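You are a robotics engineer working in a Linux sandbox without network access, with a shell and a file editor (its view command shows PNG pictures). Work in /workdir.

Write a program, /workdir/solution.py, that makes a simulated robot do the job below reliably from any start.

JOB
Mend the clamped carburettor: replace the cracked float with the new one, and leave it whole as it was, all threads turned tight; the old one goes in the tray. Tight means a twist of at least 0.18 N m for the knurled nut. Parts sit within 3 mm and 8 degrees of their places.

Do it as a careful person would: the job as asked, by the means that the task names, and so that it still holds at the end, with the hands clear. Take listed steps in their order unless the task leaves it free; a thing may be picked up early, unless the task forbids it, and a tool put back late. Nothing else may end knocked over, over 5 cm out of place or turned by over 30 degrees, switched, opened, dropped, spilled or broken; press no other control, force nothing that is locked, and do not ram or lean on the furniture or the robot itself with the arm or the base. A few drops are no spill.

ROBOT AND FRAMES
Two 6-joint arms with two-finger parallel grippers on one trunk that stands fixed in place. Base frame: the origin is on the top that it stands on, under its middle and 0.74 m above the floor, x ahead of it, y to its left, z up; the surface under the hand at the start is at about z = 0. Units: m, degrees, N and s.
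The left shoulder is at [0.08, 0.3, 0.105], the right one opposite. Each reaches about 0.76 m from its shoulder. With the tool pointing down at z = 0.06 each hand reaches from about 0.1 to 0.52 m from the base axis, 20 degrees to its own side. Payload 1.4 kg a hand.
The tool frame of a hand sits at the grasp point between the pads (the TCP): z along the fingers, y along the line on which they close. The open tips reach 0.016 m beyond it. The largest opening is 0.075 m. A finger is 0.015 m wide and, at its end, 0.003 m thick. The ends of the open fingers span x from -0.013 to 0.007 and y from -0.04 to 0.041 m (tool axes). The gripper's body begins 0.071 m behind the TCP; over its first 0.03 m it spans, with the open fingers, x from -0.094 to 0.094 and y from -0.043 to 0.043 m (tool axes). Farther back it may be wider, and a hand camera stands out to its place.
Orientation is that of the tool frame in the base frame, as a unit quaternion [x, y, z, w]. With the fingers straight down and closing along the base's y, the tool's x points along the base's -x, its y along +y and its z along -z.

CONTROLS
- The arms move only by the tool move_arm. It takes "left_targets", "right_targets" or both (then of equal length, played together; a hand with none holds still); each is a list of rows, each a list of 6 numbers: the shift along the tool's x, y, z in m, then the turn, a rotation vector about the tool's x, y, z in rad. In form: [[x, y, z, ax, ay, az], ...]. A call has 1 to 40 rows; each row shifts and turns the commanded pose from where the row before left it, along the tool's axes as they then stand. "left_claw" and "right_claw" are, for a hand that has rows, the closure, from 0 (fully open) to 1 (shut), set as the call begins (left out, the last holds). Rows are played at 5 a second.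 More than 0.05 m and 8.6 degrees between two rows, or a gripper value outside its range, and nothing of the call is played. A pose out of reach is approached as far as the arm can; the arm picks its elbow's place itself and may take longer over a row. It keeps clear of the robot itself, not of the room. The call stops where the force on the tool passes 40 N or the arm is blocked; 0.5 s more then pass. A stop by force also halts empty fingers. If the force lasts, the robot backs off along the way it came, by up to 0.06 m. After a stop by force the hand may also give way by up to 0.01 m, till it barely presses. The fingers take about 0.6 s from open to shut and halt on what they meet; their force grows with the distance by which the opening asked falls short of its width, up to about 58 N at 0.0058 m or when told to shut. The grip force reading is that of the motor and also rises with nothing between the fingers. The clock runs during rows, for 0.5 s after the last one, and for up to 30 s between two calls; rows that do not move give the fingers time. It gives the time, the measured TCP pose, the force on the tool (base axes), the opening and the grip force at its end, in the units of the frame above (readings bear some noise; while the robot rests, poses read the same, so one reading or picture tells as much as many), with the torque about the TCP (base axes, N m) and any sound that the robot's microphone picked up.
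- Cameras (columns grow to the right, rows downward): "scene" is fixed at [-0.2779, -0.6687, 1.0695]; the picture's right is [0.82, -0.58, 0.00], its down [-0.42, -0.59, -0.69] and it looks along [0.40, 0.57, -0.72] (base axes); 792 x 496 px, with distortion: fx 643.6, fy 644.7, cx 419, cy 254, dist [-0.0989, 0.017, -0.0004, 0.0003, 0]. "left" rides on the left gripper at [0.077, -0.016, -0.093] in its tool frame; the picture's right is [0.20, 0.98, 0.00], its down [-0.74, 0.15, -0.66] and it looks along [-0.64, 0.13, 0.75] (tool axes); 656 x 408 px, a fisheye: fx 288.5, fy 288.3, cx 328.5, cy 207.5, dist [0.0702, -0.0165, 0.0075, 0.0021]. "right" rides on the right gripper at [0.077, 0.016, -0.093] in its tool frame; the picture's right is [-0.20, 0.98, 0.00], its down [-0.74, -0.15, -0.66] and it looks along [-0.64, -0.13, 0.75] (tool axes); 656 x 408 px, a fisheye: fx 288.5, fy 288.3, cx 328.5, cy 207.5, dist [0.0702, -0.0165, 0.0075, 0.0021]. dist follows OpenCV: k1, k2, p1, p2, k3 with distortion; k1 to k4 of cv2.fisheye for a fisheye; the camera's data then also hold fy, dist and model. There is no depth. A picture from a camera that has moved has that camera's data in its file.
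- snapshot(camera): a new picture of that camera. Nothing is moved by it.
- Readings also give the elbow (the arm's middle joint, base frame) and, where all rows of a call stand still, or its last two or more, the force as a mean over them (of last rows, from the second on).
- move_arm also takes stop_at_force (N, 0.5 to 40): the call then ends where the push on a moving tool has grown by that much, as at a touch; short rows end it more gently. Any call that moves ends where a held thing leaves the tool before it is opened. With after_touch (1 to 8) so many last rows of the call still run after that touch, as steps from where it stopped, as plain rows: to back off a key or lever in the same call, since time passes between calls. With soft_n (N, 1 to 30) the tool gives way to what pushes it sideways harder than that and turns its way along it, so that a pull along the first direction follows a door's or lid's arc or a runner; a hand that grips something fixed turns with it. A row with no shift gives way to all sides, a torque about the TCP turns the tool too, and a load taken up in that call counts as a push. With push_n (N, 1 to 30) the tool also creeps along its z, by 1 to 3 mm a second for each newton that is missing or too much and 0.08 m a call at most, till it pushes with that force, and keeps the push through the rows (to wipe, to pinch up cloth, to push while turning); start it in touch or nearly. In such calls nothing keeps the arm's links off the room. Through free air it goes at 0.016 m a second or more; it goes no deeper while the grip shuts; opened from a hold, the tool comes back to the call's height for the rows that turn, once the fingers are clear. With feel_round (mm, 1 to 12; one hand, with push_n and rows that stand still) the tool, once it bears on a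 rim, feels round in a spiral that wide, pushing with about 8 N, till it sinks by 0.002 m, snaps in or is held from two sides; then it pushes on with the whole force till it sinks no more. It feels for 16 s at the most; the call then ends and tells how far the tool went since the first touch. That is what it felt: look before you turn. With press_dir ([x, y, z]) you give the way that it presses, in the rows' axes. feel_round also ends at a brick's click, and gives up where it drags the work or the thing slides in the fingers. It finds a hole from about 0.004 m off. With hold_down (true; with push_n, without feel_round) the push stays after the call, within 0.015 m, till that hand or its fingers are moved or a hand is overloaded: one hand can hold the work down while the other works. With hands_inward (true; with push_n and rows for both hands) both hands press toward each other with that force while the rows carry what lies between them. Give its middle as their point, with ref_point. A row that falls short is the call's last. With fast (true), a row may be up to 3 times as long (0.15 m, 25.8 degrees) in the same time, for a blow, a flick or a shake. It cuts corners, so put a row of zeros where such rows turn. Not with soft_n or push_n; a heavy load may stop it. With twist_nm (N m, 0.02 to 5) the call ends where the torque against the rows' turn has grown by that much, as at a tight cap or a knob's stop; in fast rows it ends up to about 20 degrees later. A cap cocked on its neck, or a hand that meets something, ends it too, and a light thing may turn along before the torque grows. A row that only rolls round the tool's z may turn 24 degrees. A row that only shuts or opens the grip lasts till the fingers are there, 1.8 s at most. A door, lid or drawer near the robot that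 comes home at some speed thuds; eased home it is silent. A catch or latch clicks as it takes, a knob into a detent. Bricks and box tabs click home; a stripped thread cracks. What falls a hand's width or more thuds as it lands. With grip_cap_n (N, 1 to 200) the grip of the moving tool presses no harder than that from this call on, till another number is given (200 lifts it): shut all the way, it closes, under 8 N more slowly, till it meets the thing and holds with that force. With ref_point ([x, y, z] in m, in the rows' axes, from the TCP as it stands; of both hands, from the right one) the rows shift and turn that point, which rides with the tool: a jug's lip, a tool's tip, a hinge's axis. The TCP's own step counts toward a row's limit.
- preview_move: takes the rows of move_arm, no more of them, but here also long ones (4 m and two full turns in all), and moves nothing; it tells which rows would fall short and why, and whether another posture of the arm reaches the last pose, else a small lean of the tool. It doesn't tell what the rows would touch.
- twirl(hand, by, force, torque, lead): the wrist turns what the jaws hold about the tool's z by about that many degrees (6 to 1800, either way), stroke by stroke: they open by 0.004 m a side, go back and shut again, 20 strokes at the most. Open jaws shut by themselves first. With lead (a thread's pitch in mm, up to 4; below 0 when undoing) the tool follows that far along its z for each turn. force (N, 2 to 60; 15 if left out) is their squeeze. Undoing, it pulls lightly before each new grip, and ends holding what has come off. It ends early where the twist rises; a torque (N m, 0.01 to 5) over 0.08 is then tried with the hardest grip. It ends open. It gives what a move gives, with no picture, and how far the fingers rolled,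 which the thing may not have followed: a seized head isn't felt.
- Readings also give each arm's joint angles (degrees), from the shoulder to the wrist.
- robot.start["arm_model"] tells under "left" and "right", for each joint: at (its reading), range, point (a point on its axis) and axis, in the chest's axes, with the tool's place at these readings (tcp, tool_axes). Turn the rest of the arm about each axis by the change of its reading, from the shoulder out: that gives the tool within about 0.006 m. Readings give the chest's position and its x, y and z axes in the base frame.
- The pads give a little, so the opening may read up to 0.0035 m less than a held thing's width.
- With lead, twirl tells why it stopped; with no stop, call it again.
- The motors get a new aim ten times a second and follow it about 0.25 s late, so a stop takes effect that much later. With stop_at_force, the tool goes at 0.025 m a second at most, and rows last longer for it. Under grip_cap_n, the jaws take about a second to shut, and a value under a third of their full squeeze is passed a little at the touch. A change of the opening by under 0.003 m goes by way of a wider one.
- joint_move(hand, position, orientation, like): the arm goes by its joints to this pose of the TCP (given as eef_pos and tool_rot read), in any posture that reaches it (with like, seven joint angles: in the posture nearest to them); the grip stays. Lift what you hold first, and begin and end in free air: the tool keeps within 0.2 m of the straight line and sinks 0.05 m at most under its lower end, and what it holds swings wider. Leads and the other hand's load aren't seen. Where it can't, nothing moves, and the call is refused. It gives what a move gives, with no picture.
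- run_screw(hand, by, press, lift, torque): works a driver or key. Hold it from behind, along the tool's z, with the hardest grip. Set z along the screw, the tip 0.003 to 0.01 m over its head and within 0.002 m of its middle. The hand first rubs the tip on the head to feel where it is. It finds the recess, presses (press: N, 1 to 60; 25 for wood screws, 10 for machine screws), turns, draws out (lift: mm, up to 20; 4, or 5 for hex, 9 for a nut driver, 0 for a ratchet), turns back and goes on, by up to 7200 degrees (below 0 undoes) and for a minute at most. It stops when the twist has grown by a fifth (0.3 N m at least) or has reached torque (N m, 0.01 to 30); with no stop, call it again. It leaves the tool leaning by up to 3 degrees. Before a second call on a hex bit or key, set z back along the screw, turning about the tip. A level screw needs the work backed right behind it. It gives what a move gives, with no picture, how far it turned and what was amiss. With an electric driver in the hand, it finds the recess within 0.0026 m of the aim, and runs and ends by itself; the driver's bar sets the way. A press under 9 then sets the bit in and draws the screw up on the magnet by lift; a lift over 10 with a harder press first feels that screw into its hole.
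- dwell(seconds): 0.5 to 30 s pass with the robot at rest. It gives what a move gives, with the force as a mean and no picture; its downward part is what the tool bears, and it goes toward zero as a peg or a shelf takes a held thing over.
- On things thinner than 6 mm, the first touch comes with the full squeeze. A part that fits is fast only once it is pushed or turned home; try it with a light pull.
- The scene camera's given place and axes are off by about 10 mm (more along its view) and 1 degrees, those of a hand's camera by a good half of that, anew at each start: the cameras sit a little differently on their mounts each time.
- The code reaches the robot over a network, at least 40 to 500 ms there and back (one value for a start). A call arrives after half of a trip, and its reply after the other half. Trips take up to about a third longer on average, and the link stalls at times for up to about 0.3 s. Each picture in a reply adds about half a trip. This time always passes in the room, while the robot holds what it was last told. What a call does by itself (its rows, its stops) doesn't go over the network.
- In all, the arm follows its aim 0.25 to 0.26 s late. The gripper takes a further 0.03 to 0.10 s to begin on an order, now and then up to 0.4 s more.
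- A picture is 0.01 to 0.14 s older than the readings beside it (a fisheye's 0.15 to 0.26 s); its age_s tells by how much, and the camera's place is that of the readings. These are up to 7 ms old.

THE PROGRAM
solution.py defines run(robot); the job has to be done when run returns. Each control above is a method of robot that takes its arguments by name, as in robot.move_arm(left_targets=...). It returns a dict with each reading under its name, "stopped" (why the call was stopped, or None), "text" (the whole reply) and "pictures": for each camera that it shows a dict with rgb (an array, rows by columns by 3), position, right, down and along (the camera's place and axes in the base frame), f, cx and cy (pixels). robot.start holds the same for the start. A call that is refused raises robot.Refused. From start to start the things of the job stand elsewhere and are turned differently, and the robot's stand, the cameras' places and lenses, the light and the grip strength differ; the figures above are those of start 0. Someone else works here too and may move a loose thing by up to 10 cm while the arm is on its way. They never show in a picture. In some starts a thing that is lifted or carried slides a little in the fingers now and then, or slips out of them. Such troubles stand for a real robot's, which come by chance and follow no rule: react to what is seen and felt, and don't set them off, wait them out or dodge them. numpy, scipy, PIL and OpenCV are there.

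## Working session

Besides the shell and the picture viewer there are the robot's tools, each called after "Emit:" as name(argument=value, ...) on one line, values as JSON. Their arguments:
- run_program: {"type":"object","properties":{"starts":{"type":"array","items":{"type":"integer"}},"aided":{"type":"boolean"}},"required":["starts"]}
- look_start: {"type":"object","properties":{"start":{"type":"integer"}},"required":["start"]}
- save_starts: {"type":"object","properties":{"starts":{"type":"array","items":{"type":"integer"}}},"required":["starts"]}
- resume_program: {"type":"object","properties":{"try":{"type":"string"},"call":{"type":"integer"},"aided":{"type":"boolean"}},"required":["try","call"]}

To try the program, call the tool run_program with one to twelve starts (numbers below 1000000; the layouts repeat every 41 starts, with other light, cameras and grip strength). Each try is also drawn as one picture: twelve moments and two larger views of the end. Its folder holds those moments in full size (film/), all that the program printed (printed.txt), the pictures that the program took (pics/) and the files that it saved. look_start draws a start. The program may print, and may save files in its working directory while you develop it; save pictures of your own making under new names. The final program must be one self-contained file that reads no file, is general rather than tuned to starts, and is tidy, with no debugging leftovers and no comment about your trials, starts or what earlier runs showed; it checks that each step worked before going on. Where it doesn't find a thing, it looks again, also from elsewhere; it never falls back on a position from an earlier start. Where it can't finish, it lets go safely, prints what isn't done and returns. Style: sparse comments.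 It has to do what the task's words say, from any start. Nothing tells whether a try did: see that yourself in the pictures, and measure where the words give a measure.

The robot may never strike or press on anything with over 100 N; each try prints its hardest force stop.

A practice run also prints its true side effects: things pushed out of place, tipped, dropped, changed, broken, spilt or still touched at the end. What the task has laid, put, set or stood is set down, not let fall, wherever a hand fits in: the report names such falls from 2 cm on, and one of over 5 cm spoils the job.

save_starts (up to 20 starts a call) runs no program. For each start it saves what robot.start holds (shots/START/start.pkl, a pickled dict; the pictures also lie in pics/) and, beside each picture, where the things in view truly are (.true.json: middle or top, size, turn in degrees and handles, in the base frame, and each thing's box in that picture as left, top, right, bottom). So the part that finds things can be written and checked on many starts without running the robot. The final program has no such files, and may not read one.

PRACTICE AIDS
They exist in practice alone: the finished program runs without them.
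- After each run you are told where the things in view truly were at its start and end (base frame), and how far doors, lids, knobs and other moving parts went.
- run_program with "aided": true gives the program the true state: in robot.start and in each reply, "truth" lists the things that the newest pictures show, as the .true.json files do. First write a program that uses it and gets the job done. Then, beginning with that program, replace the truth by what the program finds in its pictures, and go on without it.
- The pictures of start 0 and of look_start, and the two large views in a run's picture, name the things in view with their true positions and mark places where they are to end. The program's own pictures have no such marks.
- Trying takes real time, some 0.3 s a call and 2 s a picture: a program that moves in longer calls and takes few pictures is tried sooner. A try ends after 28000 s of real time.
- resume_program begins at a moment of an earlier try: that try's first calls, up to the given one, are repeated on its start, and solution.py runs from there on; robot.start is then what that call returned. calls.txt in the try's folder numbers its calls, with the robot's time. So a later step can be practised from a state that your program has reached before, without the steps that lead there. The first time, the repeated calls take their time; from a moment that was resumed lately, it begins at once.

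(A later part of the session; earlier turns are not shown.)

View /workdir/pics/a.png

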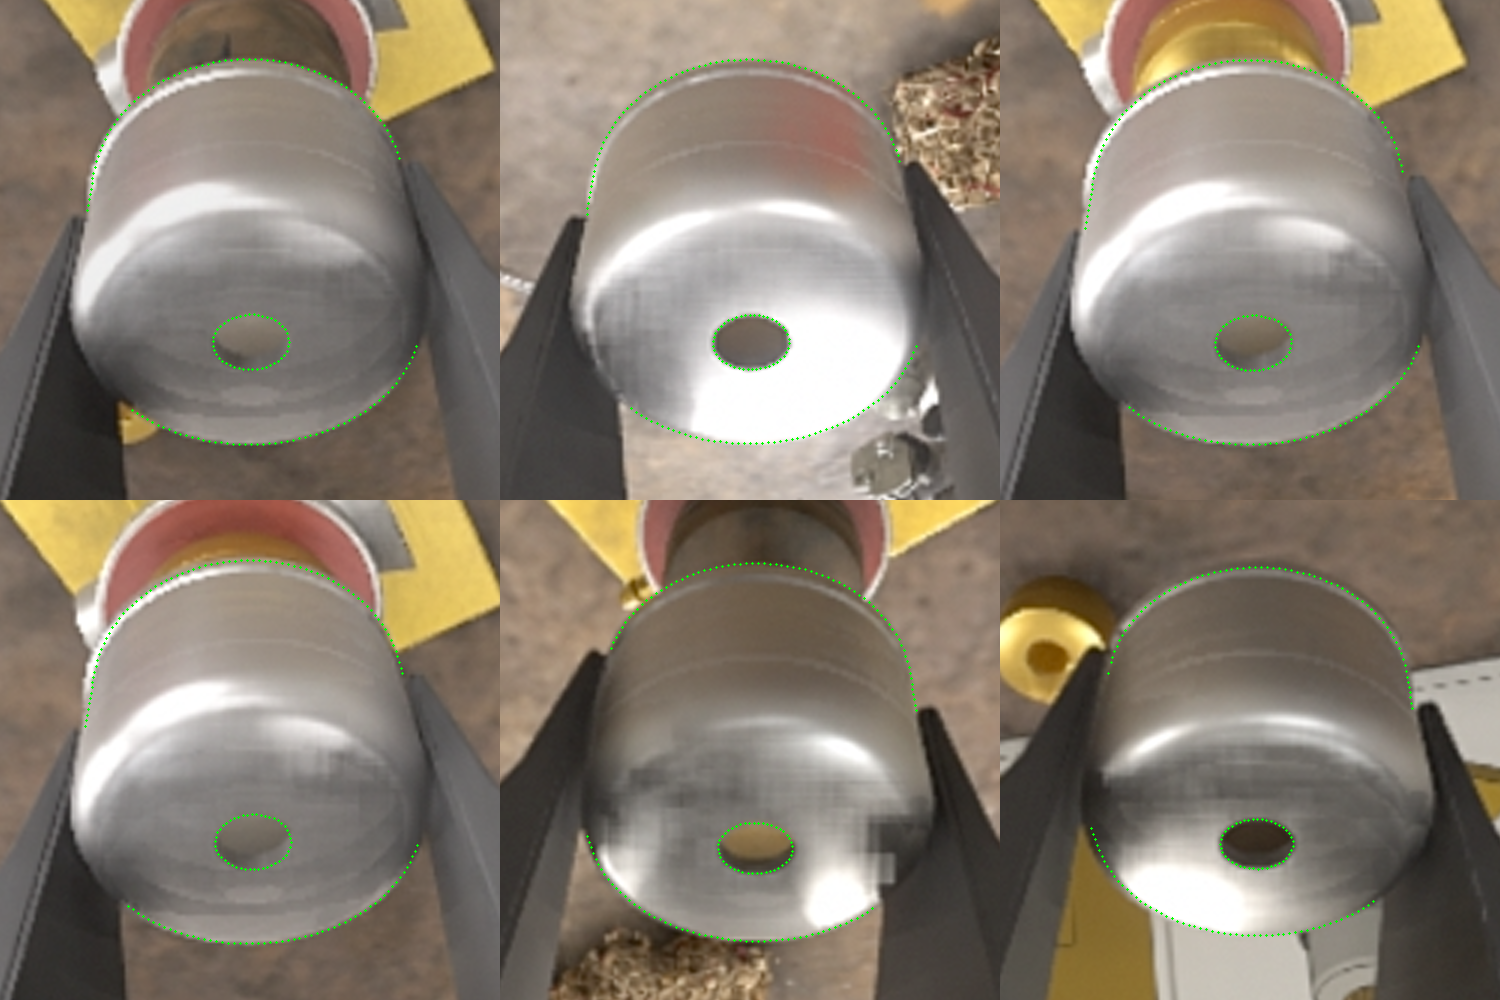

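```bash
cd /workdir && ls && wc -l src/*.py && cat src/a_geometry.py src/b_view.py
```

```text
dev
pics
runs
shots
solution.py
src
start0
summ.py
  113 src/a_geometry.py
  169 src/b_view.py
   38 src/c_models.py
  126 src/d_search.py
  190 src/e_arm.py
  293 src/f_bench.py
  163 src/g_job.py
  226 src/h_job.py
 1318 total
"""Replace the float of the clamped carburettor.

Each hand camera is calibrated against its own fingers, and the arm's joint offsets against
the carburettor. Parts are located by fitting their outlines to the pictures.
"""
from contextlib import suppress

import cv2
import numpy as np
from scipy.optimize import least_squares
from scipy.spatial.transform import Rotation

MM = 0.001
DEG = np.pi / 180
UP = np.array([0.0, 0.0, 1.0])


class Setback(Exception):
    """A step went wrong, and may be tried again."""


class GiveUp(Exception):
    """The job cannot be carried on."""


# ---------------------------------------------------------------- geometry

def pose(R=None, p=(0, 0, 0)):
    T = np.eye(4)
    if R is not None:
        T[:3, :3] = R
    T[:3, 3] = p
    return T


def inv(T):
    return pose(T[:3, :3].T, -T[:3, :3].T @ T[:3, 3])


def rot(v):
    return cv2.Rodrigues(np.array(v, float))[0]


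def rotvec(R):
    return Rotation.from_matrix(R).as_rotvec()


def apply(T, P):
    return np.asarray(P) @ T[:3, :3].T + T[:3, 3]


def nudge(T, x):
    return T @ pose(rot(x[3:]), x[:3])


def difference(A, B):
    D = inv(A) @ B
    return np.r_[D[:3, 3], rotvec(D[:3, :3])]


def shifted(T, d):
    return pose(T[:3, :3], T[:3, 3] + d)


def rolled(T, turn):
    return T @ pose(rot(UP * turn))


def upright(xy, z=0.0, yaw=0.0):
    return pose(rot(UP * yaw), [xy[0], xy[1], z])


def down(xy, z, yaw):
    """Tool pose with the fingers straight down and the camera looking along yaw."""
    return upright(xy, z, yaw) @ np.diag([-1.0, 1.0, -1.0, 1.0])


def heading(T):
    return np.arctan2(-T[0, 1], T[1, 1])


def angle(a, b):
    return float(np.arccos(np.clip(np.dot(a, b), -1, 1)))


def wrap(a):
    return (a + np.pi) % (2 * np.pi) - np.pi


def unit(v):
    return v / (np.linalg.norm(v, axis=-1, keepdims=True) + 1e-12)


def dist(a, b):
    return float(np.hypot(a[0] - b[0], a[1] - b[1]))


def line(A, B, step, turn=7 * DEG):
    v, d = rotvec(A[:3, :3].T @ B[:3, :3]), B[:3, 3] - A[:3, 3]
    n = int(max(1, np.ceil(np.linalg.norm(d) / step), np.ceil(np.linalg.norm(v) / turn)))
    return [pose(A[:3, :3] @ rot(v * k / n), A[:3, 3] + d * k / n) for k in range(1, n + 1)]


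def lathe(*profile):
    """Points of a solid of revolution, from (radius, height) pairs in mm."""
    a = np.linspace(0, 2 * np.pi, 72, endpoint=False)
    return np.vstack([np.c_[r * np.cos(a), r * np.sin(a), np.full(len(a), z)] for r, z in profile]) * MM


def box(length, width, bottom, top):
    return np.array([(x * length / 2, y * width / 2, z)
                     for x in (-1, 1) for y in (-1, 1) for z in (bottom, top)]) * MM


# ---------------------------------------------------------------- pictures

def sample(image, uv):
    uv = np.asarray(uv, np.float32)
    return cv2.remap(image, uv[..., 0], uv[..., 1], cv2.INTER_LINEAR, borderMode=cv2.BORDER_REPLICATE)


class View:
    """A picture with its lens, its place (T) and a few colour channels."""

    def __init__(self, picture):
        rgb = np.asarray(picture['rgb'])[..., :3].astype(np.float32)
        self.size = np.array(rgb.shape[1::-1])
        self.f = np.array([picture['f'], picture.get('fy', picture['f'])])
        self.centre = np.array([picture['cx'], picture['cy']])
        self.k = np.array(picture.get('dist', np.zeros(5)), float)
        self.fisheye = picture.get('model') == 'fisheye'
        axes = np.array([picture['right'], picture['down'], picture['along']]).T
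        self.T = pose(Rotation.from_matrix(axes).as_matrix(), picture['position'])
        self.rgb = rgb
        r, g, b = np.moveaxis(rgb, 2, 0)
        total = r + g + b + 30
        self.channels = {'colour': rgb * 0.6, 'yellow': (r + g) / 2 - b, 'red': r - g, 'light': total / 3,
                         'gold': 300 * (g - b) / total, 'scarlet': 300 * (r + b - 2 * g) / total,
                         'pale': 60 * np.log(b + 25), 'dark': -60 * np.log(np.maximum(1.3 * r - 0.3 * b, 0) + 25)}
        self.hidden = np.zeros(rgb.shape[:2], np.uint8)

    def project(self, P):
        P, k = np.asarray(P, float), self.k
        if self.fisheye:
            r = np.hypot(P[..., 0], P[..., 1]) + 1e-12
            t = np.minimum(np.arctan2(r, P[..., 2]), 1.6)
            u = t * t
            xy = P[..., :2] * (t * (1 + u * (k[0] + u * (k[1] + u * (k[2] + u * k[3])))) / r)[..., None]
        else:
            depth = np.maximum(P[..., 2], 1e-3)
            x, y = P[..., 0] / depth, P[..., 1] / depth
            u = np.minimum(x * x + y * y, 2.0)
            g = 1 + u * (k[0] + u * (k[1] + u * k[4]))
            xy = np.stack([x * g + 2 * k[2] * x * y + k[3] * (u + 2 * x * x),
                           y * g + k[2] * (u + 2 * y * y) + 2 * k[3] * x * y], -1)
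        return np.clip(xy * self.f + self.centre, -4000, 4000)

    def pixels(self, T, P):
        return self.project(apply(T, P))

    def rays(self, uv):
        uv = np.asarray(uv, float).reshape(-1, 1, 2)
        K = np.array([[self.f[0], 0, self.centre[0]], [0, self.f[1], self.centre[1]], [0, 0, 1]])
        undistort = cv2.fisheye.undistortPoints if self.fisheye else cv2.undistortPoints
        xy = undistort(uv, K, self.k).reshape(-1, 2)
        return unit(np.c_[xy, np.ones(len(xy))])

    def shows(self, uv, mask=None):
        mask = self.hidden if mask is None else mask
        ij = np.round(uv).astype(int)
        inside = ((ij > 3) & (ij < self.size - 4)).all(-1)
        if self.fisheye:
            inside &= np.linalg.norm((uv - self.centre) / self.f, axis=-1) < 1.15
        ij = np.clip(ij, 0, self.size - 1)
        return inside & (mask[ij[..., 1], ij[..., 0]] == 0)

    def corners(self, T, solid):
        C = apply(T, solid)
        flat = C[:, :2] / np.maximum(C[:, 2:], 5 * MM)
        return solid[cv2.convexHull((flat * 1000).astype(np.float32), returnPoints=False)[:, 0]]

    def trace(self, T, corners, step=2.5, closed=True):
        """Evenly spaced points along a polyline, with their normals in the picture."""
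        if closed:
            corners = np.vstack([corners, corners[:1]])
        s = np.r_[0, np.cumsum(np.linalg.norm(np.diff(self.pixels(T, corners), axis=0), axis=1))]
        u = np.arange(min(step, s[-1]) / 2, s[-1] + 1e-9, step)
        before, P, after = (np.stack([np.interp(u + o, s, c) for c in corners.T], 1) for o in (-1, 0, 1))
        t = unit(self.pixels(T, after) - self.pixels(T, before))
        return P, np.c_[t[:, 1], -t[:, 0]]

    def outline(self, T, solid, step=2.5):
        return self.trace(T, self.corners(T, solid), step)

    def cover(self, mask, T, solid, grow=2):
        polygon = [np.round(self.pixels(T, self.outline(T, solid, 4)[0])).astype(np.int32)]
        cv2.fillPoly(mask, polygon, 1)
        if grow:
            cv2.polylines(mask, polygon, True, 1, 2 * grow)
        return mask

    def edges(self, channel, uv, normal, reach):
        """Offset and strength of the best edge along each normal; one-valued channels must fall outward."""
        d = np.arange(-reach - 2, reach + 2.01, 0.5)
        across = normal[:, ::-1] * [1, -1]
        along = uv[:, None] + normal[:, None] * d[:, None]
        profile = sum(sample(self.channels[channel], along + across[:, None] * o) for o in (-1, 0, 1)) / 3
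        g, d = profile[:, :-3] - profile[:, 3:], (d[:-3] + d[3:]) / 2
        g = np.linalg.norm(g, axis=2) if g.ndim == 3 else np.maximum(g, 0)
        peak = (g[:, 1:-1] >= g[:, :-2]) & (g[:, 1:-1] > g[:, 2:])
        score = np.sqrt(g[:, 1:-1]) * peak * np.exp(-0.5 * (d[1:-1] / (0.9 * reach)) ** 2)
        rows, i = np.arange(len(uv)), score.argmax(1) + 1
        left, mid, right = g[rows, i - 1], g[rows, i], g[rows, i + 1]
        offset = d[i] + 0.25 * (left - right) / np.minimum(left - 2 * mid + right, -1e-6)
        found = score.max(1) > 0
        return np.where(found, offset, 0), np.where(found, mid, 0)

    def contrast(self, channel, inside, outside):
        key = channel + ' blurred'
        if key not in self.channels:
            self.channels[key] = cv2.GaussianBlur(self.channels[channel], (0, 0), 1.0)
        g = sample(self.channels[key], inside) - sample(self.channels[key], outside)
        return np.linalg.norm(g, axis=2) if g.ndim == 3 else g


class Fit:
    """Pose (T, in the camera's frame) at which a model's edges lie on those of a picture."""

    def __init__(self, view, model, guess, spread, search=0, reaches=(6, 4, 3, 2, 2)):
        self.view, self.model, self.T = view, model, guess
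        self.support, self.shares, self.count, self.information = 0.0, [], 0, np.zeros((6, 6))
        prior = 1 / np.asarray(spread) ** 2
        if search:
            self.slide(search)
        for reach in reaches:
            edges = self.visible()
            if sum(len(e[0]) for e in edges) < 12:
                return
            self.refine(edges, guess, prior, reach)

    def visible(self):
        edges = []
        for P, normal, channel, mask in self.model(self.view, self.T):
            keep = self.view.shows(self.view.pixels(self.T, P), mask)
            edges.append((P[keep], normal[keep], channel))
        return edges

    def slide(self, radius):
        steps = np.arange(-radius, radius + 0.1, 1.5)
        shifts = np.stack(np.meshgrid(steps, steps), -1).reshape(-1, 1, 2)
        edges = [(self.view.pixels(self.T, P), n, c) for P, n, c in self.visible() if len(P)]
        if not edges:
            return
        score = sum(np.clip(self.view.contrast(c, uv + shifts - 1.5 * n, uv + shifts + 1.5 * n), 0, 20).sum(1)
                    for uv, n, c in edges)
        score *= 1 - 0.15 * (shifts[:, 0] ** 2).sum(1) / radius ** 2
        middle = np.vstack([e[0] for e in edges]).mean(0)
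        before, after = self.view.rays([middle, middle + shifts[score.argmax(), 0]])
        self.T = pose(rot(np.cross(before, after))) @ self.T

    def refine(self, edges, guess, prior, reach):
        view = self.view
        found = [view.edges(c, view.pixels(self.T, P), n, reach) for P, n, c in edges if len(P)]
        offset, strength = (np.concatenate(a) for a in zip(*found))
        P, normal = np.vstack([e[0] for e in edges]), np.vstack([e[1] for e in edges])
        target = view.pixels(self.T, P) + normal * offset[:, None]

        def miss(T):
            return ((view.pixels(T, P) - target) * normal).sum(1)

        for _ in range(3):
            r = miss(self.T)
            J = np.array([miss(nudge(self.T, e * 1e-5)) - r for e in np.eye(6)]) / 1e-5
            weight = np.clip(strength / 12, 0, 1) / (1 + (r / (0.25 * reach)) ** 2)
            self.information = J * weight @ J.T
            pull = J * weight @ r + prior * difference(guess, self.T)
            self.T = nudge(self.T, -np.linalg.solve(self.information + np.diag(prior), pull))
        hit = (np.abs(miss(self.T)) < 0.8) & (strength > 4)
        groups = np.split(hit, np.cumsum([len(e[0]) for e in edges])[:-1])
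        self.shares = [g.mean() if len(g) else 0.0 for g in groups]
        self.support, self.count = hit.mean(), len(hit)
```

```bash
cd /workdir && cat src/c_models.py src/d_search.py
```

```text
# ---------------------------------------------------------------- shapes

# A finger's silhouette in mm: along the tool's x, outward from the pad, along the tool's z.
FINGER_BACK = np.array([(6.8, 1.8, 14), (6.7, 2.7, 10), (6.9, 4.3, 0), (7, 5.3, -6), (7.2, 6.2, -12),
                        (7.6, 10.8, -24), (8, 16.3, -38), (7.1, 22.8, -52)]) * MM
FINGER_PAD = np.array([(-49.5, 0.6, -42), (-41.8, 0.8, -29), (-31.7, 0.3, -17), (-23.6, -0.1, -7),
                       (-17.5, -0.4, 1), (-11.3, -0.4, 8), (-7.3, -0.3, 13)]) * MM
FINGER_TIP = np.array([(5.8, 0.4, 16), (5.8, 2, 16)]) * MM
FINGER_ROOT = np.array([(8, 26, -70), (8, 0, -70), (-75, 0, -70), (-75, 20, -70)]) * MM
RAIL = np.array([(0.8, -25, -69.4), (0.8, -7, -69.4)]) * MM
TIP = 0.016
OPEN = 0.075


def finger(points, side, width):
    return points * [1, side, 1] + [0, side * width / 2, 0]


def gripper_model(width, far):
    """Edges of both fingers; far is the side (+1 or -1 along y) of the one farther from the camera."""
    def model(view, T):
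        lines = [(finger(FINGER_BACK, s, width), s, 3) for s in (-1, 1)]
        lines += [(finger(FINGER_TIP, s, width), s, 0.6) for s in (-1, 1)]
        lines += [(finger(FINGER_PAD, s, width), s, 3) for s in (-1, 1) if s == far or width > 0.06]
        if width > 0.07:
            lines.append((finger(RAIL, far, 0), far, 5))
        return [(*view.trace(T, P[::s], step, closed=False), 'dark', None) for P, s, step in lines]
    return model


def cover_fingers(view, T, width):
    solid = np.vstack([FINGER_BACK, FINGER_BACK * [1, 0, 1], FINGER_PAD, FINGER_TIP, FINGER_ROOT])
    for side in (-1, 1):
        for piece in (solid[:, 2] > -0.013, solid[:, 2] < -0.005):
            view.cover(view.hidden, T, finger(solid[piece], side, width))
    view.cover(view.hidden, T, box(16, 130, -100, -63))



# ---------------------------------------------------------------- searching

def frame(length, width, height, margin):
    """Pairs of points just inside and just outside a level rectangle (mm)."""
    t = np.linspace(-0.8, 0.8, 6)
    sides = [(np.c_[t, np.full(6, s)], (0, s)) for s in (-1, 1)] + [(np.c_[np.full(6, s), t], (s, 0)) for s in (-1, 1)]
    return [np.vstack([np.c_[p * [length / 2, width / 2] + np.multiply(n, way * margin), np.full(6, height)]
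                       for p, n in sides]) * MM for way in (-1, 1)]


def ring(radius, near, far, margin):
    """Such pairs round a drum that is seen from +x, with the heights of its near and far outline."""
    a = np.linspace(0, 2 * np.pi, 14, endpoint=False)
    z = far + (near - far) * np.clip(0.5 + 2 * np.cos(a), 0, 1)
    return [np.c_[r * np.cos(a), r * np.sin(a), z] * MM for r in (radius - margin, radius + margin)]


def grid(centre, half, step):
    x, y = (c + np.arange(-h, h + 1e-9, step) for c, h in zip(centre, np.broadcast_to(half, 2)))
    return np.stack(np.meshgrid(x, y), -1).reshape(-1, 2)


def likeness(view, pattern, xy, yaw):
    """How well a pattern of contrasts shows at each of many places on the bench, from -1 to 1."""
    if yaw is None:
        yaw = np.arctan2(*(view.T[:2, 3] - xy).T[::-1])
    turn = np.exp(1j * np.broadcast_to(yaw, len(xy)))[:, None]
    score = 0
    for channel, full, weight, pair in pattern:
        pixels = []
        for P in pair:
            flat = (P[:, 0] + 1j * P[:, 1]) * turn + (xy[:, :1] + 1j * xy[:, 1:])
            pixels.append(view.pixels(inv(view.T), np.dstack([flat.real, flat.imag, P[:, 2] + 0 * flat.real])))
        seen = view.shows(pixels[0]) & view.shows(pixels[1])
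        score += weight * (np.clip(view.contrast(channel, *pixels) / full, -1, 1) * seen).mean(1)
    return score


def sweep(views, pattern, places, yaws=(None,), count=3):
    """The best few (score, pose) of a pattern among the places."""
    chunks = np.array_split(places, 1 + len(places) // 4000)
    score = np.array([np.concatenate([sum(likeness(v, pattern, xy, yaw) for v in views) for xy in chunks])
                      for yaw in yaws])
    best, which, found = score.max(0) / len(views), score.argmax(0), []
    for _ in range(count):
        i = best.argmax()
        found.append((best[i], upright(places[i], 0, yaws[which[i]] or 0)))
        best[np.linalg.norm(places - places[i], axis=1) < 0.025] = -1
    return found


def on_leaflet(pair, x, y):
    return [apply(pose(rot([60 * DEG, 0, 0]), UP * 8 * MM), P + [x * MM, y * MM, 0]) for P in pair]


LEAFLET = np.array([(x, y, z) for x in (-210, 210) for y, z in ((-3, 0), (145, 265), (190, 0))]) * MM
LEAFLET_PATTERN = [('pale', 25, 0.5, on_leaflet(frame(420, 290, 0, 9), 0, 145)),
                   ('gold', 60, 0.25, on_leaflet(frame(122, 98, 0, 8), 135, 59)),
                   ('pale', 60, 0.25, on_leaflet(frame(122, 98, 0, 8), 135, 59)[::-1])]
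PLATE_PATTERN = [('gold', 30, 1, frame(120, 100, 5, 9))]
TRAY_PATTERN = [('scarlet', 40, 1, frame(110, 90, 12, 12))]
BENCH = (0.24, 0.0), (0.22, 0.46)
TRAY = np.vstack([box(110, 80, 0, 24), box(100, 90, 0, 24), box(107, 87, 0, 24)])
TRAY_FLOOR = 0.004
STUD_TOP = 0.106
BODY = np.vstack([lathe((29, 58), (29, 68)), box(44, 80, 20, 52)])


def tray_model(view, T):
    return [(*view.outline(T, TRAY), 'red', None)]


class Part:
    """A round loose part; its frame stands at the middle of its underside."""

    def __init__(self, name, profile, bore, pattern, seat, hold, play):
        self.name, self.pattern = name, pattern
        self.solid = lathe(*profile)
        self.height = profile[-1][1] * MM
        self.radius = profile[-3][0] * MM
        self.hole = lathe(bore) if bore else None
        self.seat, self.hold, self.play = seat * MM, hold * MM, play * MM
        self.place, self.lift = None, 0.0

    def silhouette(self, view, T):
        return [(*view.outline(T, self.solid, 2), 'colour', None)]

    def model(self, view, T):
        hole = [] if self.hole is None else [(*view.outline(T, self.hole, 1.5), 'colour', None)]
        return self.silhouette(view, T) + hole


def make_parts():
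    knob = (10.2, 0), (12.7, 2.5), (12.7, 14.5), (12.6, 14.8), (12.4, 14.9)
    bell = (25.9, 0), (25.9, 1), (25, 29), (23.5, 32.5), (20, 34)
    drum = (17.5, 0), (19.3, 0.7), (20, 2.5), (20.5, 11), (20, 19.5), (19.3, 21.3), (17.5, 22)
    nut = Part('nut', knob, None, [('gold', 30, 1, ring(12.5, 1, 14, 3))], seat=100, hold=21, play=0.03)
    cup = Part('cup', bell, (5.2, 34), [('pale', 30, 0.6, ring(24, 30, 33, 5)), ('pale', 40, 0.4, ring(6, 34, 34, 4)[::-1])],
               seat=66, hold=25, play=0.1)
    old = Part('cracked float', drum, (7, 21.3), [('light', 25, 0.6, ring(8, 22, 22, 5)[::-1]), ('dark', 12, 0.4, ring(20, 1, 20, 4))],
               seat=66, hold=24, play=0.4)
    new = Part('new float', drum, (7, 21.3), [('gold', 30, 1, ring(20, 1, 20, 4))], seat=66, hold=23, play=0.4)
    return nut, cup, old, new


def carburettor_model(mounted):
    """Edges of the carburettor with these parts on it (float, cup, nut), from the top down."""
    stud = (4.7, 104.7), (3.4, 106)
    raised = [part.solid + UP * (part.seat + part.lift) for part in mounted]
    gasket = lathe((26.3, 66)), 'red'
    layers = [lambda: [(lathe((5.6, 66), (5.6, 94), *stud), 'yellow'), gasket],
              lambda: [(lathe((5.6, 88), (5.6, 94), *stud), 'colour'), (raised[0], None), gasket],
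              lambda: [(lathe((4.7, 100), *stud), 'yellow'), (raised[1], 'colour')],
              lambda: [(raised[2], 'yellow'), (raised[1], 'colour')]][len(mounted)]()
    layers += [(BODY, None), (box(120, 100, 0, 8), 'yellow')]

    def model(view, T):
        mask, edges = view.hidden.copy(), []
        for solid, channel in layers:
            if channel:
                edges.append((*view.outline(T, solid, 2), channel, mask.copy()))
            view.cover(mask, T, solid)
        return edges
    return model
```

```bash
cd /workdir && cat src/e_arm.py src/f_bench.py
```

```text
# ---------------------------------------------------------------- arms

JOINTS = [0, 1, 3, 4, 5, 6]
FRICTION = np.radians([0.65, 1.05, 1.15, 1.5, 1.3, 1.5])


class Chain:
    """Kinematics of one arm, from the robot's own model."""

    def __init__(self, start, side):
        model = start['arm_model'][side]
        chest = pose(np.array(start['chest axes']).T, start['chest position'])
        self.zero = np.radians(model['at'])[JOINTS]
        self.low, self.high = np.radians(np.add(model['range'], [2.5, -2.5]))[JOINTS].T
        self.points = apply(chest, model['point'])[JOINTS]
        self.axes = unit(np.array(model['axis'])[JOINTS] @ chest[:3, :3].T)
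        self.tool = chest @ pose(Rotation.from_matrix(np.array(model['tool_axes']).T).as_matrix(), model['tcp'])
        self.base = self.points[0, :2]

    def links(self, q):
        T = [np.eye(4)]
        for axis, point, angle in zip(self.axes, self.points, q - self.zero):
            R = rot(axis * angle)
            T.append(T[-1] @ pose(R, point - R @ point))
        return np.array(T)

    def forward(self, q):
        return self.links(q)[-1] @ self.tool

    def solve(self, T, q, offsets=0.0, limited=True):
        """Joint readings for a tool pose; at a joint's limit the tool leans rather than miss the point."""
        weight = np.array([1, 1, 1, 0.01, 0.01, 0.01])
        low, high = (self.low, self.high) if limited else (-np.inf, np.inf)
        for _ in range(25):
            L = self.links(q + offsets)
            F = L[-1] @ self.tool
            axes = np.einsum('kij,kj->ki', L[:6, :3, :3], self.axes)
            points = np.einsum('kij,kj->ki', L[:6, :3, :3], self.points) + L[:6, :3, 3]
            J = np.c_[np.cross(axes, F[:3, 3] - points), axes] * weight
            error = np.r_[T[:3, 3] - F[:3, 3], rotvec(T[:3, :3] @ F[:3, :3].T)] * weight
            step = np.linalg.solve(J @ J.T + 1e-9 * np.eye(6), J @ error)
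            J[((q >= high) & (step > 0)) | ((q <= low) & (step < 0))] = 0
            step = np.linalg.solve(J @ J.T + 1e-9 * np.eye(6), J @ error)
            size = np.abs(step).max()
            q = np.clip(q + step * min(1, 0.4 / (size + 1e-12)), low, high)
            if size < 2e-4:
                break
        return q

    def bearing(self, xy):
        return np.arctan2(xy[1] - self.base[1], xy[0] - self.base[0])

    def posture(self, T, offsets=0.0):
        """Like solve, but from scratch."""
        q, bearing = self.zero.copy(), self.bearing(T[:3, 3])
        swing = bearing - self.bearing(self.tool[:3, 3])
        q[0] += swing * self.axes[0, 2]
        q[5] += wrap(heading(T) - heading(self.tool) - swing) * self.axes[5, 2]
        return self.solve(T, np.clip(q, self.low, self.high), offsets)


class Arm:
    """One arm with its camera. Poses are true ones: the joint readings plus their offsets."""

    def __init__(self, robot, side):
        self.robot, self.side = robot, side
        self.chain = Chain(robot.start, side)
        self.offsets = np.zeros(6)
        self.friction = np.array([FRICTION, FRICTION])
        self.load = self.grip = None
        self.astray = self.closed = False
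        self.note(robot.start)
        self.command = self.reported
        self.camera = self.find_camera(View(robot.start['pictures'][side]))

    def note(self, reply):
        side = self.side
        self.reported = pose(Rotation.from_quat(reply[side + '_tool_rot']).as_matrix(), reply[side + '_eef_pos'])
        self.q = self.chain.solve(self.reported, np.radians(reply[side + '_joint angles'])[JOINTS], limited=False)
        self.width = reply[side + '_width']
        self.force, self.torque = np.array(reply[side + '_ft_force']), np.array(reply[side + '_wrist_torque'])

    @property
    def tool(self):
        return self.chain.forward(self.q + self.offsets)

    @property
    def carried(self):
        return self.tool @ self.grip

    def find_camera(self, view):
        """The camera's place on the hand, from where it sees the open fingers."""
        nominal = inv(view.T) @ self.reported
        model = gripper_model(OPEN, 1 if self.side == 'left' else -1)
        P, normal = (np.vstack(a) for a in list(zip(*model(view, nominal)))[:2])
        shifts = (np.indices((15, 15, 15)).reshape(3, -1, 1).T.swapaxes(0, 1) - 7) * 2 * MM
        uv = view.pixels(nominal, P + shifts)
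        score = np.clip(view.contrast('dark', uv - 3 * normal, uv + 3 * normal), -10, 15).mean(1)
        guess = nominal @ pose(None, shifts[score.argmax(), 0])
        fit = Fit(view, model, guess, [6 * MM] * 3 + [0.7 * DEG] * 3, reaches=(8, 8, 6, 4, 3, 2, 2))
        dbg('camera', self.side, fit.support, difference(nominal, fit.T) * 1000)
        return inv(fit.T)

    def offsets_for(self, tool):
        return self.chain.solve(tool, self.q + self.offsets, limited=False) - self.q

    def look(self):
        view = View(self.robot.snapshot(camera=self.side)['pictures'][self.side])
        view.T = self.tool @ self.camera
        cover_fingers(view, inv(self.camera), self.width)
        dbg_view(self, view)
        return view

    def lean(self, T):
        """How far the tool would fall short of a pose, as an angle."""
        F = self.chain.forward(self.chain.posture(T, self.offsets) + self.offsets)
        return angle(F[:3, 2], T[:3, 2]) + np.linalg.norm(F[:3, 3] - T[:3, 3]) / 0.1

    def play(self, path, opening=None, **options):
        """Command reported poses as they are. False if the robot ended the move early."""
        rows, whole, stopped = [], True, ''
        for T in path:
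            only_rolls = np.abs(difference(self.command, T)[:5]).max() < 1e-9
            for step in line(self.command, T, 0.045, (20.1 if only_rolls else 8.4) * DEG):
                rows.append(difference(self.command, step).round(8).tolist())
                self.command = step
        if opening is not None:
            options[self.side + '_claw'] = float(np.clip(1 - opening / OPEN, 0, 1))
            self.closed = opening == 0
        while rows and whole:
            reply = self.robot.move_arm(**{self.side + '_targets': rows[:40]}, **options)
            self.note(reply)
            rows, stopped = rows[40:], reply['stopped'] or ''
            whole = not stopped and not any('reach' in key for key in reply)
        if not whole:
            self.command, self.astray = self.reported, True
        if self.load and (self.width < 2 * self.load.radius - 6 * MM or 'left the tool' in stopped):
            part, self.load = self.load, None
            part.place = self.tool[:2, 3]
            raise Setback(f'the {part.name} slipped from the fingers')
        return whole

    def roll(self, turn, **options):
        """Turn about the tool's own axis; clockwise from above counts positive."""
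        return self.play([rolled(self.command, turn * share) for share in (0.5, 1, 1, 1)], **options)

    def follow(self, poses, free=True, **options):
        """Pass through true poses, with each joint's command led by its friction."""
        Q = [self.q]
        for T in poses:
            Q.append(self.chain.solve(T, Q[-1], self.offsets))
        steps = np.diff(Q, axis=0)
        led = Q[1:] + np.where(steps > 0, *self.friction) * np.tanh(steps / (0.08 * DEG))
        whole = self.play([self.chain.forward(q) for q in (*led, led[-1], Q[-1])], **options)
        dbg_follow(self, Q, led, free and whole)
        if free and not whole:
            raise Setback('the arm was held up')
        if free:
            for j in np.flatnonzero((np.abs(steps[-1]) > 0.1 * DEG) & (np.abs(steps[-3:].sum(0)) > 0.6 * DEG)):
                way = int(steps[-1, j] < 0)
                lag = np.clip((led[-1, j] - self.q[j]) * np.sign(steps[-1, j]), 0.3 * DEG, 2.2 * DEG)
                self.friction[way, j] += 0.25 * (lag - self.friction[way, j])
        return whole

    def glide(self, T, step=6 * MM, **options):
        return self.follow(line(self.tool, T, step), **options)

    def relax(self, **options):
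        """Stop pressing on whatever the tool touches."""
        self.play([self.reported], **options)

    def resume(self):
        """After an early stop, tie the commanded pose to a known one again; only in free air."""
        if self.astray:
            T = self.reported
            self.note(self.robot.joint_move(hand=self.side, position=T[:3, 3].tolist(),
                                            orientation=Rotation.from_matrix(T[:3, :3]).as_quat().tolist()))
            self.command, self.astray = T, False

    def shut(self, part, squeeze):
        """Close the fingers, and tell whether they met something of the part's width."""
        self.play([self.command], opening=0, grip_cap_n=squeeze)
        dbg('shut', part.name, self.width)
        return -4 * MM < self.width - 2 * part.radius < 2.5 * MM

    def release(self):
        self.load = None
        self.play([self.command], opening=self.width + 16 * MM)


# ---------------------------------------------------------------- the bench

HIGH = 0.15
# Points on the open gripper and its camera, in the tool frame.
HAND = np.vstack([np.linspace(np.multiply(a, [1, s, 1]), np.multiply(b, [1, s, 1]), 7) for s in (-1, 1) for a, b in (
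    ((-7, 41, 16), (-75, 55, -65)), ((7, 41, 16), (8, 62, -70)), ((-94, 0, -71), (-80, 60, -71)),
    ((8, 0, -80), (94, 0, -75)), ((94, 30, -75), (94, 30, -115)), ((-94, 0, -71), (-120, 0, -190)))]) * MM


class Bench:
    """Where things are known or thought to be, and how to move among them."""

    def __init__(self, robot):
        self.robot = robot
        self.arms = [Arm(robot, side) for side in ('left', 'right')]
        self.parts = self.nut, self.cup, self.old, self.new = make_parts()
        self.mounted = [self.old, self.cup, self.nut]
        self.carb = self.leaflet = self.tray = None
        self.tray_score = 0.4
        self.sighted = set()
        self.taken = []

    def gap(self, P, ignore=None):
        """Least distance of some points from the things that stand about."""
        drums = [((0, 0), 0.06, 0.12)] + [(arm.chain.base, 0.05, 0.2) for arm in self.arms]
        drums += [(p.place, p.radius, p.height) for p in self.parts if p.place is not None and p is not ignore]
        if self.tray is not None and ignore != 'tray':
            drums.append((self.tray[:2, 3], 0.07, 0.024))
        if self.carb is not None and ignore != 'carburettor':
            drums += [(self.carb[:2, 3], radius, top) for radius, top in ((0.075, 0.012), (0.05, 0.07), (0.028, 0.115))]
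        gap = min(np.maximum(np.linalg.norm(P[:, :2] - xy, axis=1) - radius, P[:, 2] - top).min()
                  for xy, radius, top in drums)
        if self.leaflet is not None:
            x, y, z = apply(inv(self.leaflet), P).T
            gap = min(gap, np.max([np.abs(x) - 0.21, (z - 0.008) / 2 - y * 0.866, -y, y - 0.19, z - 0.265], 0).min())
        return gap

    def stance(self, arm, xy, heights, ignore=None):
        """Cost and heading of the best way for this arm to work at a place; a cost under 4 is good."""
        options = []
        for turn in np.radians([0, 30, -30, 60, -60, 90, -90]):
            yaw = arm.chain.bearing(xy) + turn
            poses = [down(xy, z, yaw) for z in heights]
            gap = min(self.gap(apply(T, HAND), ignore) for T in poses)
            options.append((abs(turn) / 2 + arm.lean(poses[-1]) / DEG + max(0, 0.02 - gap) / 0.006, yaw))
        return min(options)

    def withdraw(self, arms):
        for arm in arms:
            if np.linalg.norm((arm.tool - self.home(arm))[:3, 3]) > 0.03:
                self.swing(arm, self.home(arm))

    def travel(self, arm, goal):
        self.withdraw(other for other in self.arms if other is not arm)
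        self.swing(arm, goal)

    def swing(self, arm, goal):
        """Rise, swing round the arm's base over everything but the leaflet, and come down."""
        if arm.astray:
            arm.glide(shifted(arm.tool, UP * max(0, min(0.03, HIGH - arm.tool[2, 3]))), free=False)
            arm.resume()
        chain, start = arm.chain, arm.tool
        ends = np.array([(dist(T[:3, 3], chain.base), chain.bearing(T[:3, 3]),
                          wrap(heading(T) - chain.bearing(T[:3, 3]))) for T in (start, goal)])
        change = np.abs(ends[1] - ends[0]) @ np.diag([1 / 0.03, 1 / (5.5 * DEG), 1 / (7 * DEG)])
        u = np.linspace(0, 1, int(np.ceil(max(change[0], change[1] + change[2]))) + 2)
        paths = []
        for tuck in (0, 0.04, 0.08):
            r, bearing, turn = (ends[0] + np.outer(u, ends[1] - ends[0])).T
            r = np.maximum(r - tuck * np.sin(np.pi * u), np.minimum(r, 0.16))
            path = [down(chain.base + a * np.array([np.cos(b), np.sin(b)]), max(HIGH, goal[2, 3]), b + c)
                    for a, b, c in zip(r, bearing, turn)]
            gap = min(self.gap(apply(T, HAND), 'carburettor') for T in path[1:])
            paths.append((min(gap, 0.02) - tuck / 20, path))
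        path = max(paths, key=lambda p: p[0])[1]
        if dist(start[:3, 3], goal[:3, 3]) < 0.02:
            path = [pose(T[:3, :3], np.r_[T[:2, 3], max(start[2, 3], goal[2, 3])]) for T in path]
        arm.follow(line(start, path[0], 0.02) + path[1:] + line(path[-1], goal, 0.02))

    def home(self, arm):
        out = np.sign(arm.chain.base[1]) * 40 * DEG
        return down(arm.chain.base + 0.16 * np.array([np.cos(out), np.sin(out)]), HIGH, out)

    def overview(self, picture):
        """Note the leaflet, the tray and the carburettor's likely places in a picture of the scene camera."""
        view = View(picture)
        (score, T), = sweep([view], LEAFLET_PATTERN, grid((0.33, 0.15), (0.13, 0.3), 0.01),
                            np.arange(-126, -53, 4) * DEG, 1)
        dbg('leaflet', score, T[:2, 3], heading(T) / DEG)
        if score > 0.3:
            self.leaflet = T
            view.cover(view.hidden, inv(view.T) @ T, LEAFLET, 0)
        plates = sweep([view], PLATE_PATTERN, grid(*BENCH, 0.008), np.arange(0, 180, 15) * DEG)
        (score, T), = sweep([view], TRAY_PATTERN, grid(*BENCH, 0.012), np.arange(0, 180, 20) * DEG, 1)
        dbg('tray', score, T[:2, 3], 'plates', [(round(s, 2), T[:2, 3]) for s, T in plates])
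        if score > self.tray_score:
            self.tray, self.tray_score = T, score
        return view, [T for score, T in plates if score > 0.4]

    def fresh_overview(self):
        self.withdraw(self.arms)
        return self.overview(self.robot.snapshot(camera='scene')['pictures']['scene'])

    def cover_fixtures(self, view, carb=True):
        if self.leaflet is not None:
            view.cover(view.hidden, inv(view.T) @ self.leaflet @ pose(None, [0, 0.015, 0]), LEAFLET, 0)
        if carb and self.carb is not None:
            for solid in (box(116, 96, 0, 8), lathe((30, 0), (30, 66), (26, 100), (13, 115))):
                view.cover(view.hidden, inv(view.T) @ self.carb, solid, 0)
        return view

    def vantage(self, arm, xy, back=0.03):
        """A pose from which the hand's camera has a good view round a place."""
        bearing = arm.chain.bearing(xy)
        reach = np.clip(dist(xy, arm.chain.base) - back, 0.15, 0.32)
        for r in np.arange(reach, 0.149, -0.02):
            T = down(arm.chain.base + r * np.array([np.cos(bearing), np.sin(bearing)]), HIGH, bearing)
            if self.gap(apply(T, HAND), 'carburettor') > 0.02:
                break
        return T

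    def nearest(self, xy):
        return min(self.arms, key=lambda arm: dist(xy, arm.chain.base))

    def lookouts(self, hints):
        """Hands and poses to look from: at the hinted places first, then all over the bench."""
        for xy in hints:
            yield self.nearest(xy), self.vantage(self.nearest(xy), xy)
        for radius in (0.16, 0.27):
            for arm in self.arms:
                for bearing in np.radians([-20, 25, 70]) * -np.sign(arm.chain.base[1]):
                    yield arm, self.vantage(arm, arm.chain.base + radius * np.array([np.cos(bearing), np.sin(bearing)]), 0)

    def fit_carb(self, view, guess, search=12):
        fit = Fit(view, carburettor_model(self.mounted), inv(view.T) @ guess, [0.01] * 3 + [3 * DEG] * 3, search)
        dbg('carb fit', len(self.mounted), round(fit.support, 2), np.array(fit.shares), fit.count)
        return fit if fit.count > 80 and fit.support > 0.45 and fit.shares[-1] > 0.65 else None

    def seek_carb(self, view, centre, half):
        for score, T in sweep([view], PLATE_PATTERN, grid(centre, half, 0.006), np.arange(0, 180, 7.5) * DEG, 2):
            dbg('plate', score, T[:2, 3], heading(T) / DEG)
            for guess in (T, T @ upright((0, 0), 0, np.pi / 2)) if score > 0.35 else ():
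                fit = self.fit_carb(view, guess, 20)
                fit = fit and self.fit_carb(view, view.T @ fit.T, 0)
                if fit:
                    return fit

    def find_carb(self):
        """Look for the carburettor, and place it where it asks for the least joint offsets."""
        scene, hints = self.fresh_overview()
        for arm, T in self.lookouts([T[:2, 3] for T in hints]):
            self.travel(arm, T)
            fit = self.seek_carb(self.cover_fixtures(arm.look(), carb=False), T[:2, 3], 0.16)
            if fit:
                break
        else:
            raise GiveUp('the carburettor is nowhere to be seen')

        def offsets(x):
            return arm.offsets_for(upright(x[:2], 0, x[2]) @ inv(fit.T) @ inv(arm.camera))

        seen = fit.view.T @ fit.T
        x = least_squares(offsets, [*seen[:2, 3], heading(seen)], diff_step=1e-3, max_nfev=8).x
        self.carb, arm.offsets, self.sighted = upright(x[:2], 0, x[2]), offsets(x), {arm.side}
        dbg('carb', x[:2], x[2] / DEG, arm.offsets / DEG)
        return scene

    def survey(self):
        self.overview(self.robot.start['pictures']['scene'])
        scene = self.cover_fixtures(self.find_carb())
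        (score, T), = sweep([scene], self.new.pattern, grid(*BENCH, 0.003), count=1)
        dbg('new float', score, T[:2, 3])
        if score > 0.45:
            self.new.place = T[:2, 3]

    def sight(self, arm):
        """Look at the carburettor, and correct the arm's offsets by it."""
        view, known = arm.look(), arm.side in self.sighted
        if arm.load:
            self.check_grip(arm, view)
        fit = known and self.fit_carb(view, self.carb) or self.seek_carb(view, self.carb[:2, 3], 0.12)
        if not fit:
            self.find_carb()
            raise Setback('the carburettor was not where it had been')
        T = min((rolled(fit.T, turn) for turn in (0, np.pi)),
                key=lambda T: abs(wrap(heading(view.T @ T) - heading(self.carb))))
        seen, before = view.T @ T, arm.tool
        shift = dist(apply(seen, UP * STUD_TOP), self.carb[:2, 3]) + 0.1 * abs(wrap(heading(seen) - heading(self.carb)))
        moved = shift > (0.025 if known else 0.05)
        if moved:
            self.carb = upright(apply(seen, UP * STUD_TOP), 0, heading(seen))
        arm.offsets = arm.offsets_for(self.carb @ inv(T) @ inv(arm.camera))
        self.sighted.add(arm.side)
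        view.T = arm.tool @ arm.camera
        dbg('sight', arm.side, 'moved', (arm.tool - before)[:3, 3] * 1000, 'offsets', arm.offsets / DEG)
        dbg_held(self, arm)
        if moved:
            raise Setback('the carburettor has been moved')
        return view

    def gauge(self, view, part):
        """Measure how far a part stands over its seat; False if it is not seen on the carburettor."""
        seat = inv(view.T) @ shifted(self.carb, UP * part.seat)
        spread = [part.play, part.play, 2 * MM, 0.1 * DEG, 0.1 * DEG, 1e-4]
        fit = max((Fit(view, part.silhouette, seat @ pose(None, UP * lift * MM), spread, reaches=(3, 2, 2))
                   for lift in (0, 2, 4, 6, 8)), key=lambda fit: fit.support)
        dbg('gauge', part.name, fit.support, fit.count, (inv(seat) @ fit.T)[:3, 3] * 1000)
        if fit.support > 0.55:
            part.lift = (inv(seat) @ fit.T)[2, 3]
        return fit.support > 0.55

    def check_grip(self, arm, view):
        """Measure how the load sits in the fingers, and mask it in the view."""
        part = arm.load
        fit = Fit(view, part.model, inv(arm.camera) @ arm.grip, [4 * MM, 0.5 * MM, 4 * MM, 0.3 * DEG, DEG, 1e-4], 9)
        grip = arm.camera @ fit.T
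        dbg('grip', part.name, np.array(fit.shares), grip[:3, 3] * 1000, difference(arm.grip, grip) * 1000)
        if fit.support > 0.35:
            arm.grip = grip
        view.cover(view.hidden, inv(arm.camera) @ arm.grip, part.solid, 3)

    def spot_part(self, view, part, centre, half):
        """True pose of a part that stands on the bench near a place, or None."""
        for score, T in sweep([view], part.pattern, grid(centre, half, 0.002)):
            if score < 0.4:
                break
            fit = Fit(view, part.model, inv(view.T) @ T, [0.02, 0.02, 0.004, 0.7 * DEG, 0.7 * DEG, 1e-4], 4)
            found = view.T @ fit.T
            dbg('spot', part.name, round(score, 2), np.array(fit.shares), fit.count, found[:3, 3] * 1000)
            if fit.support > 0.45 and abs(found[2, 3]) < 0.015:
                return found

    def seek(self, part):
        """Find a part again that is not where it was."""
        hints, part.place = [] if part.place is None else [part.place], None
        scene = self.cover_fixtures(self.fresh_overview()[0])
        hints += [T[:2, 3] for score, T in sweep([scene], part.pattern, grid(*BENCH, 0.003), count=2) if score > 0.5]
        for arm, T in self.lookouts(hints):
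            self.travel(arm, T)
            found = self.spot_part(self.cover_fixtures(arm.look()), part, T[:2, 3], 0.18)
            if found is not None:
                part.place = found[:2, 3]
                return
        raise GiveUp(f'the {part.name} is nowhere to be seen')

    def find_tray(self, arm):
        """Look for the tray from where the hand is; the view if it shows."""
        view = self.cover_fixtures(arm.look())
        if arm.load:
            self.check_grip(arm, view)
        for score, T in sweep([view], TRAY_PATTERN, grid(arm.tool[:2, 3], 0.17, 0.008), np.arange(0, 180, 12) * DEG, 2):
            fit = Fit(view, tray_model, inv(view.T) @ T, [0.02, 0.02, 0.005, DEG, DEG, 10 * DEG], 15, (8, 6, 4, 3, 2))
            found = view.T @ fit.T
            dbg('tray', score, fit.support, fit.count, found[:3, 3] * 1000)
            if score > 0.35 and fit.support > 0.4:
                self.tray, self.tray_score = upright(found[:2, 3], 0, heading(found)), 1
                return view

    def seek_tray(self):
        self.tray, self.tray_score = None, 0.4
        self.fresh_overview()
        for arm, T in self.lookouts([] if self.tray is None else [self.tray[:2, 3]]):
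            self.travel(arm, T)
            if self.find_tray(arm):
                return
        raise GiveUp('the tray is nowhere to be seen')

    def bare(self, view, xy, radius):
        """Whether the bench shows no sharp edges round a place."""
        spots = grid(xy, radius, 2 * MM)
        spots = spots[np.linalg.norm(spots - xy, axis=1) < radius]
        uv = view.pixels(inv(view.T), np.c_[spots, np.zeros(len(spots))])
        uv = uv[view.shows(uv)][None]
        if uv.size == 0:
            return True
        edge = np.max([view.contrast('colour', uv - d, uv + d) for d in np.eye(2) * 2], 0)
        dbg('bare', uv.shape[1] / len(spots), np.percentile(edge, [50, 90, 97, 100]))
        return np.percentile(edge, 97) < 30

    def free_spot(self, part, arms):
        """A clear place on the bench, near the carburettor, that all these arms can work at."""
        spots = grid((0.2, 0), (0.1, 0.36), 0.02)
        reach = np.array([np.linalg.norm(spots - arm.chain.base, axis=1) for arm in arms])
        room = np.array([self.gap(np.array([[*xy, 0.0]]), part) for xy in spots]) - part.radius
        cost = np.linalg.norm(spots - self.carb[:2, 3], axis=1) / 0.1 + np.maximum(0.06 - room, 0) / 0.01
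        cost += (np.maximum(reach - 0.34, 0) + np.maximum(0.17 - reach, 0)).sum(0) / 0.03
        cost += np.maximum(spots[:, 0] - 0.26, 0) / 0.04
        for xy in self.taken:
            cost += 10 * (np.linalg.norm(spots - xy, axis=1) < 0.05)
        total = lambda i: cost[i] + sum(self.stance(arm, spots[i], (part.hold, 0.06), part)[0] for arm in arms)
        return spots[min(cost.argsort()[:8], key=total)]
```

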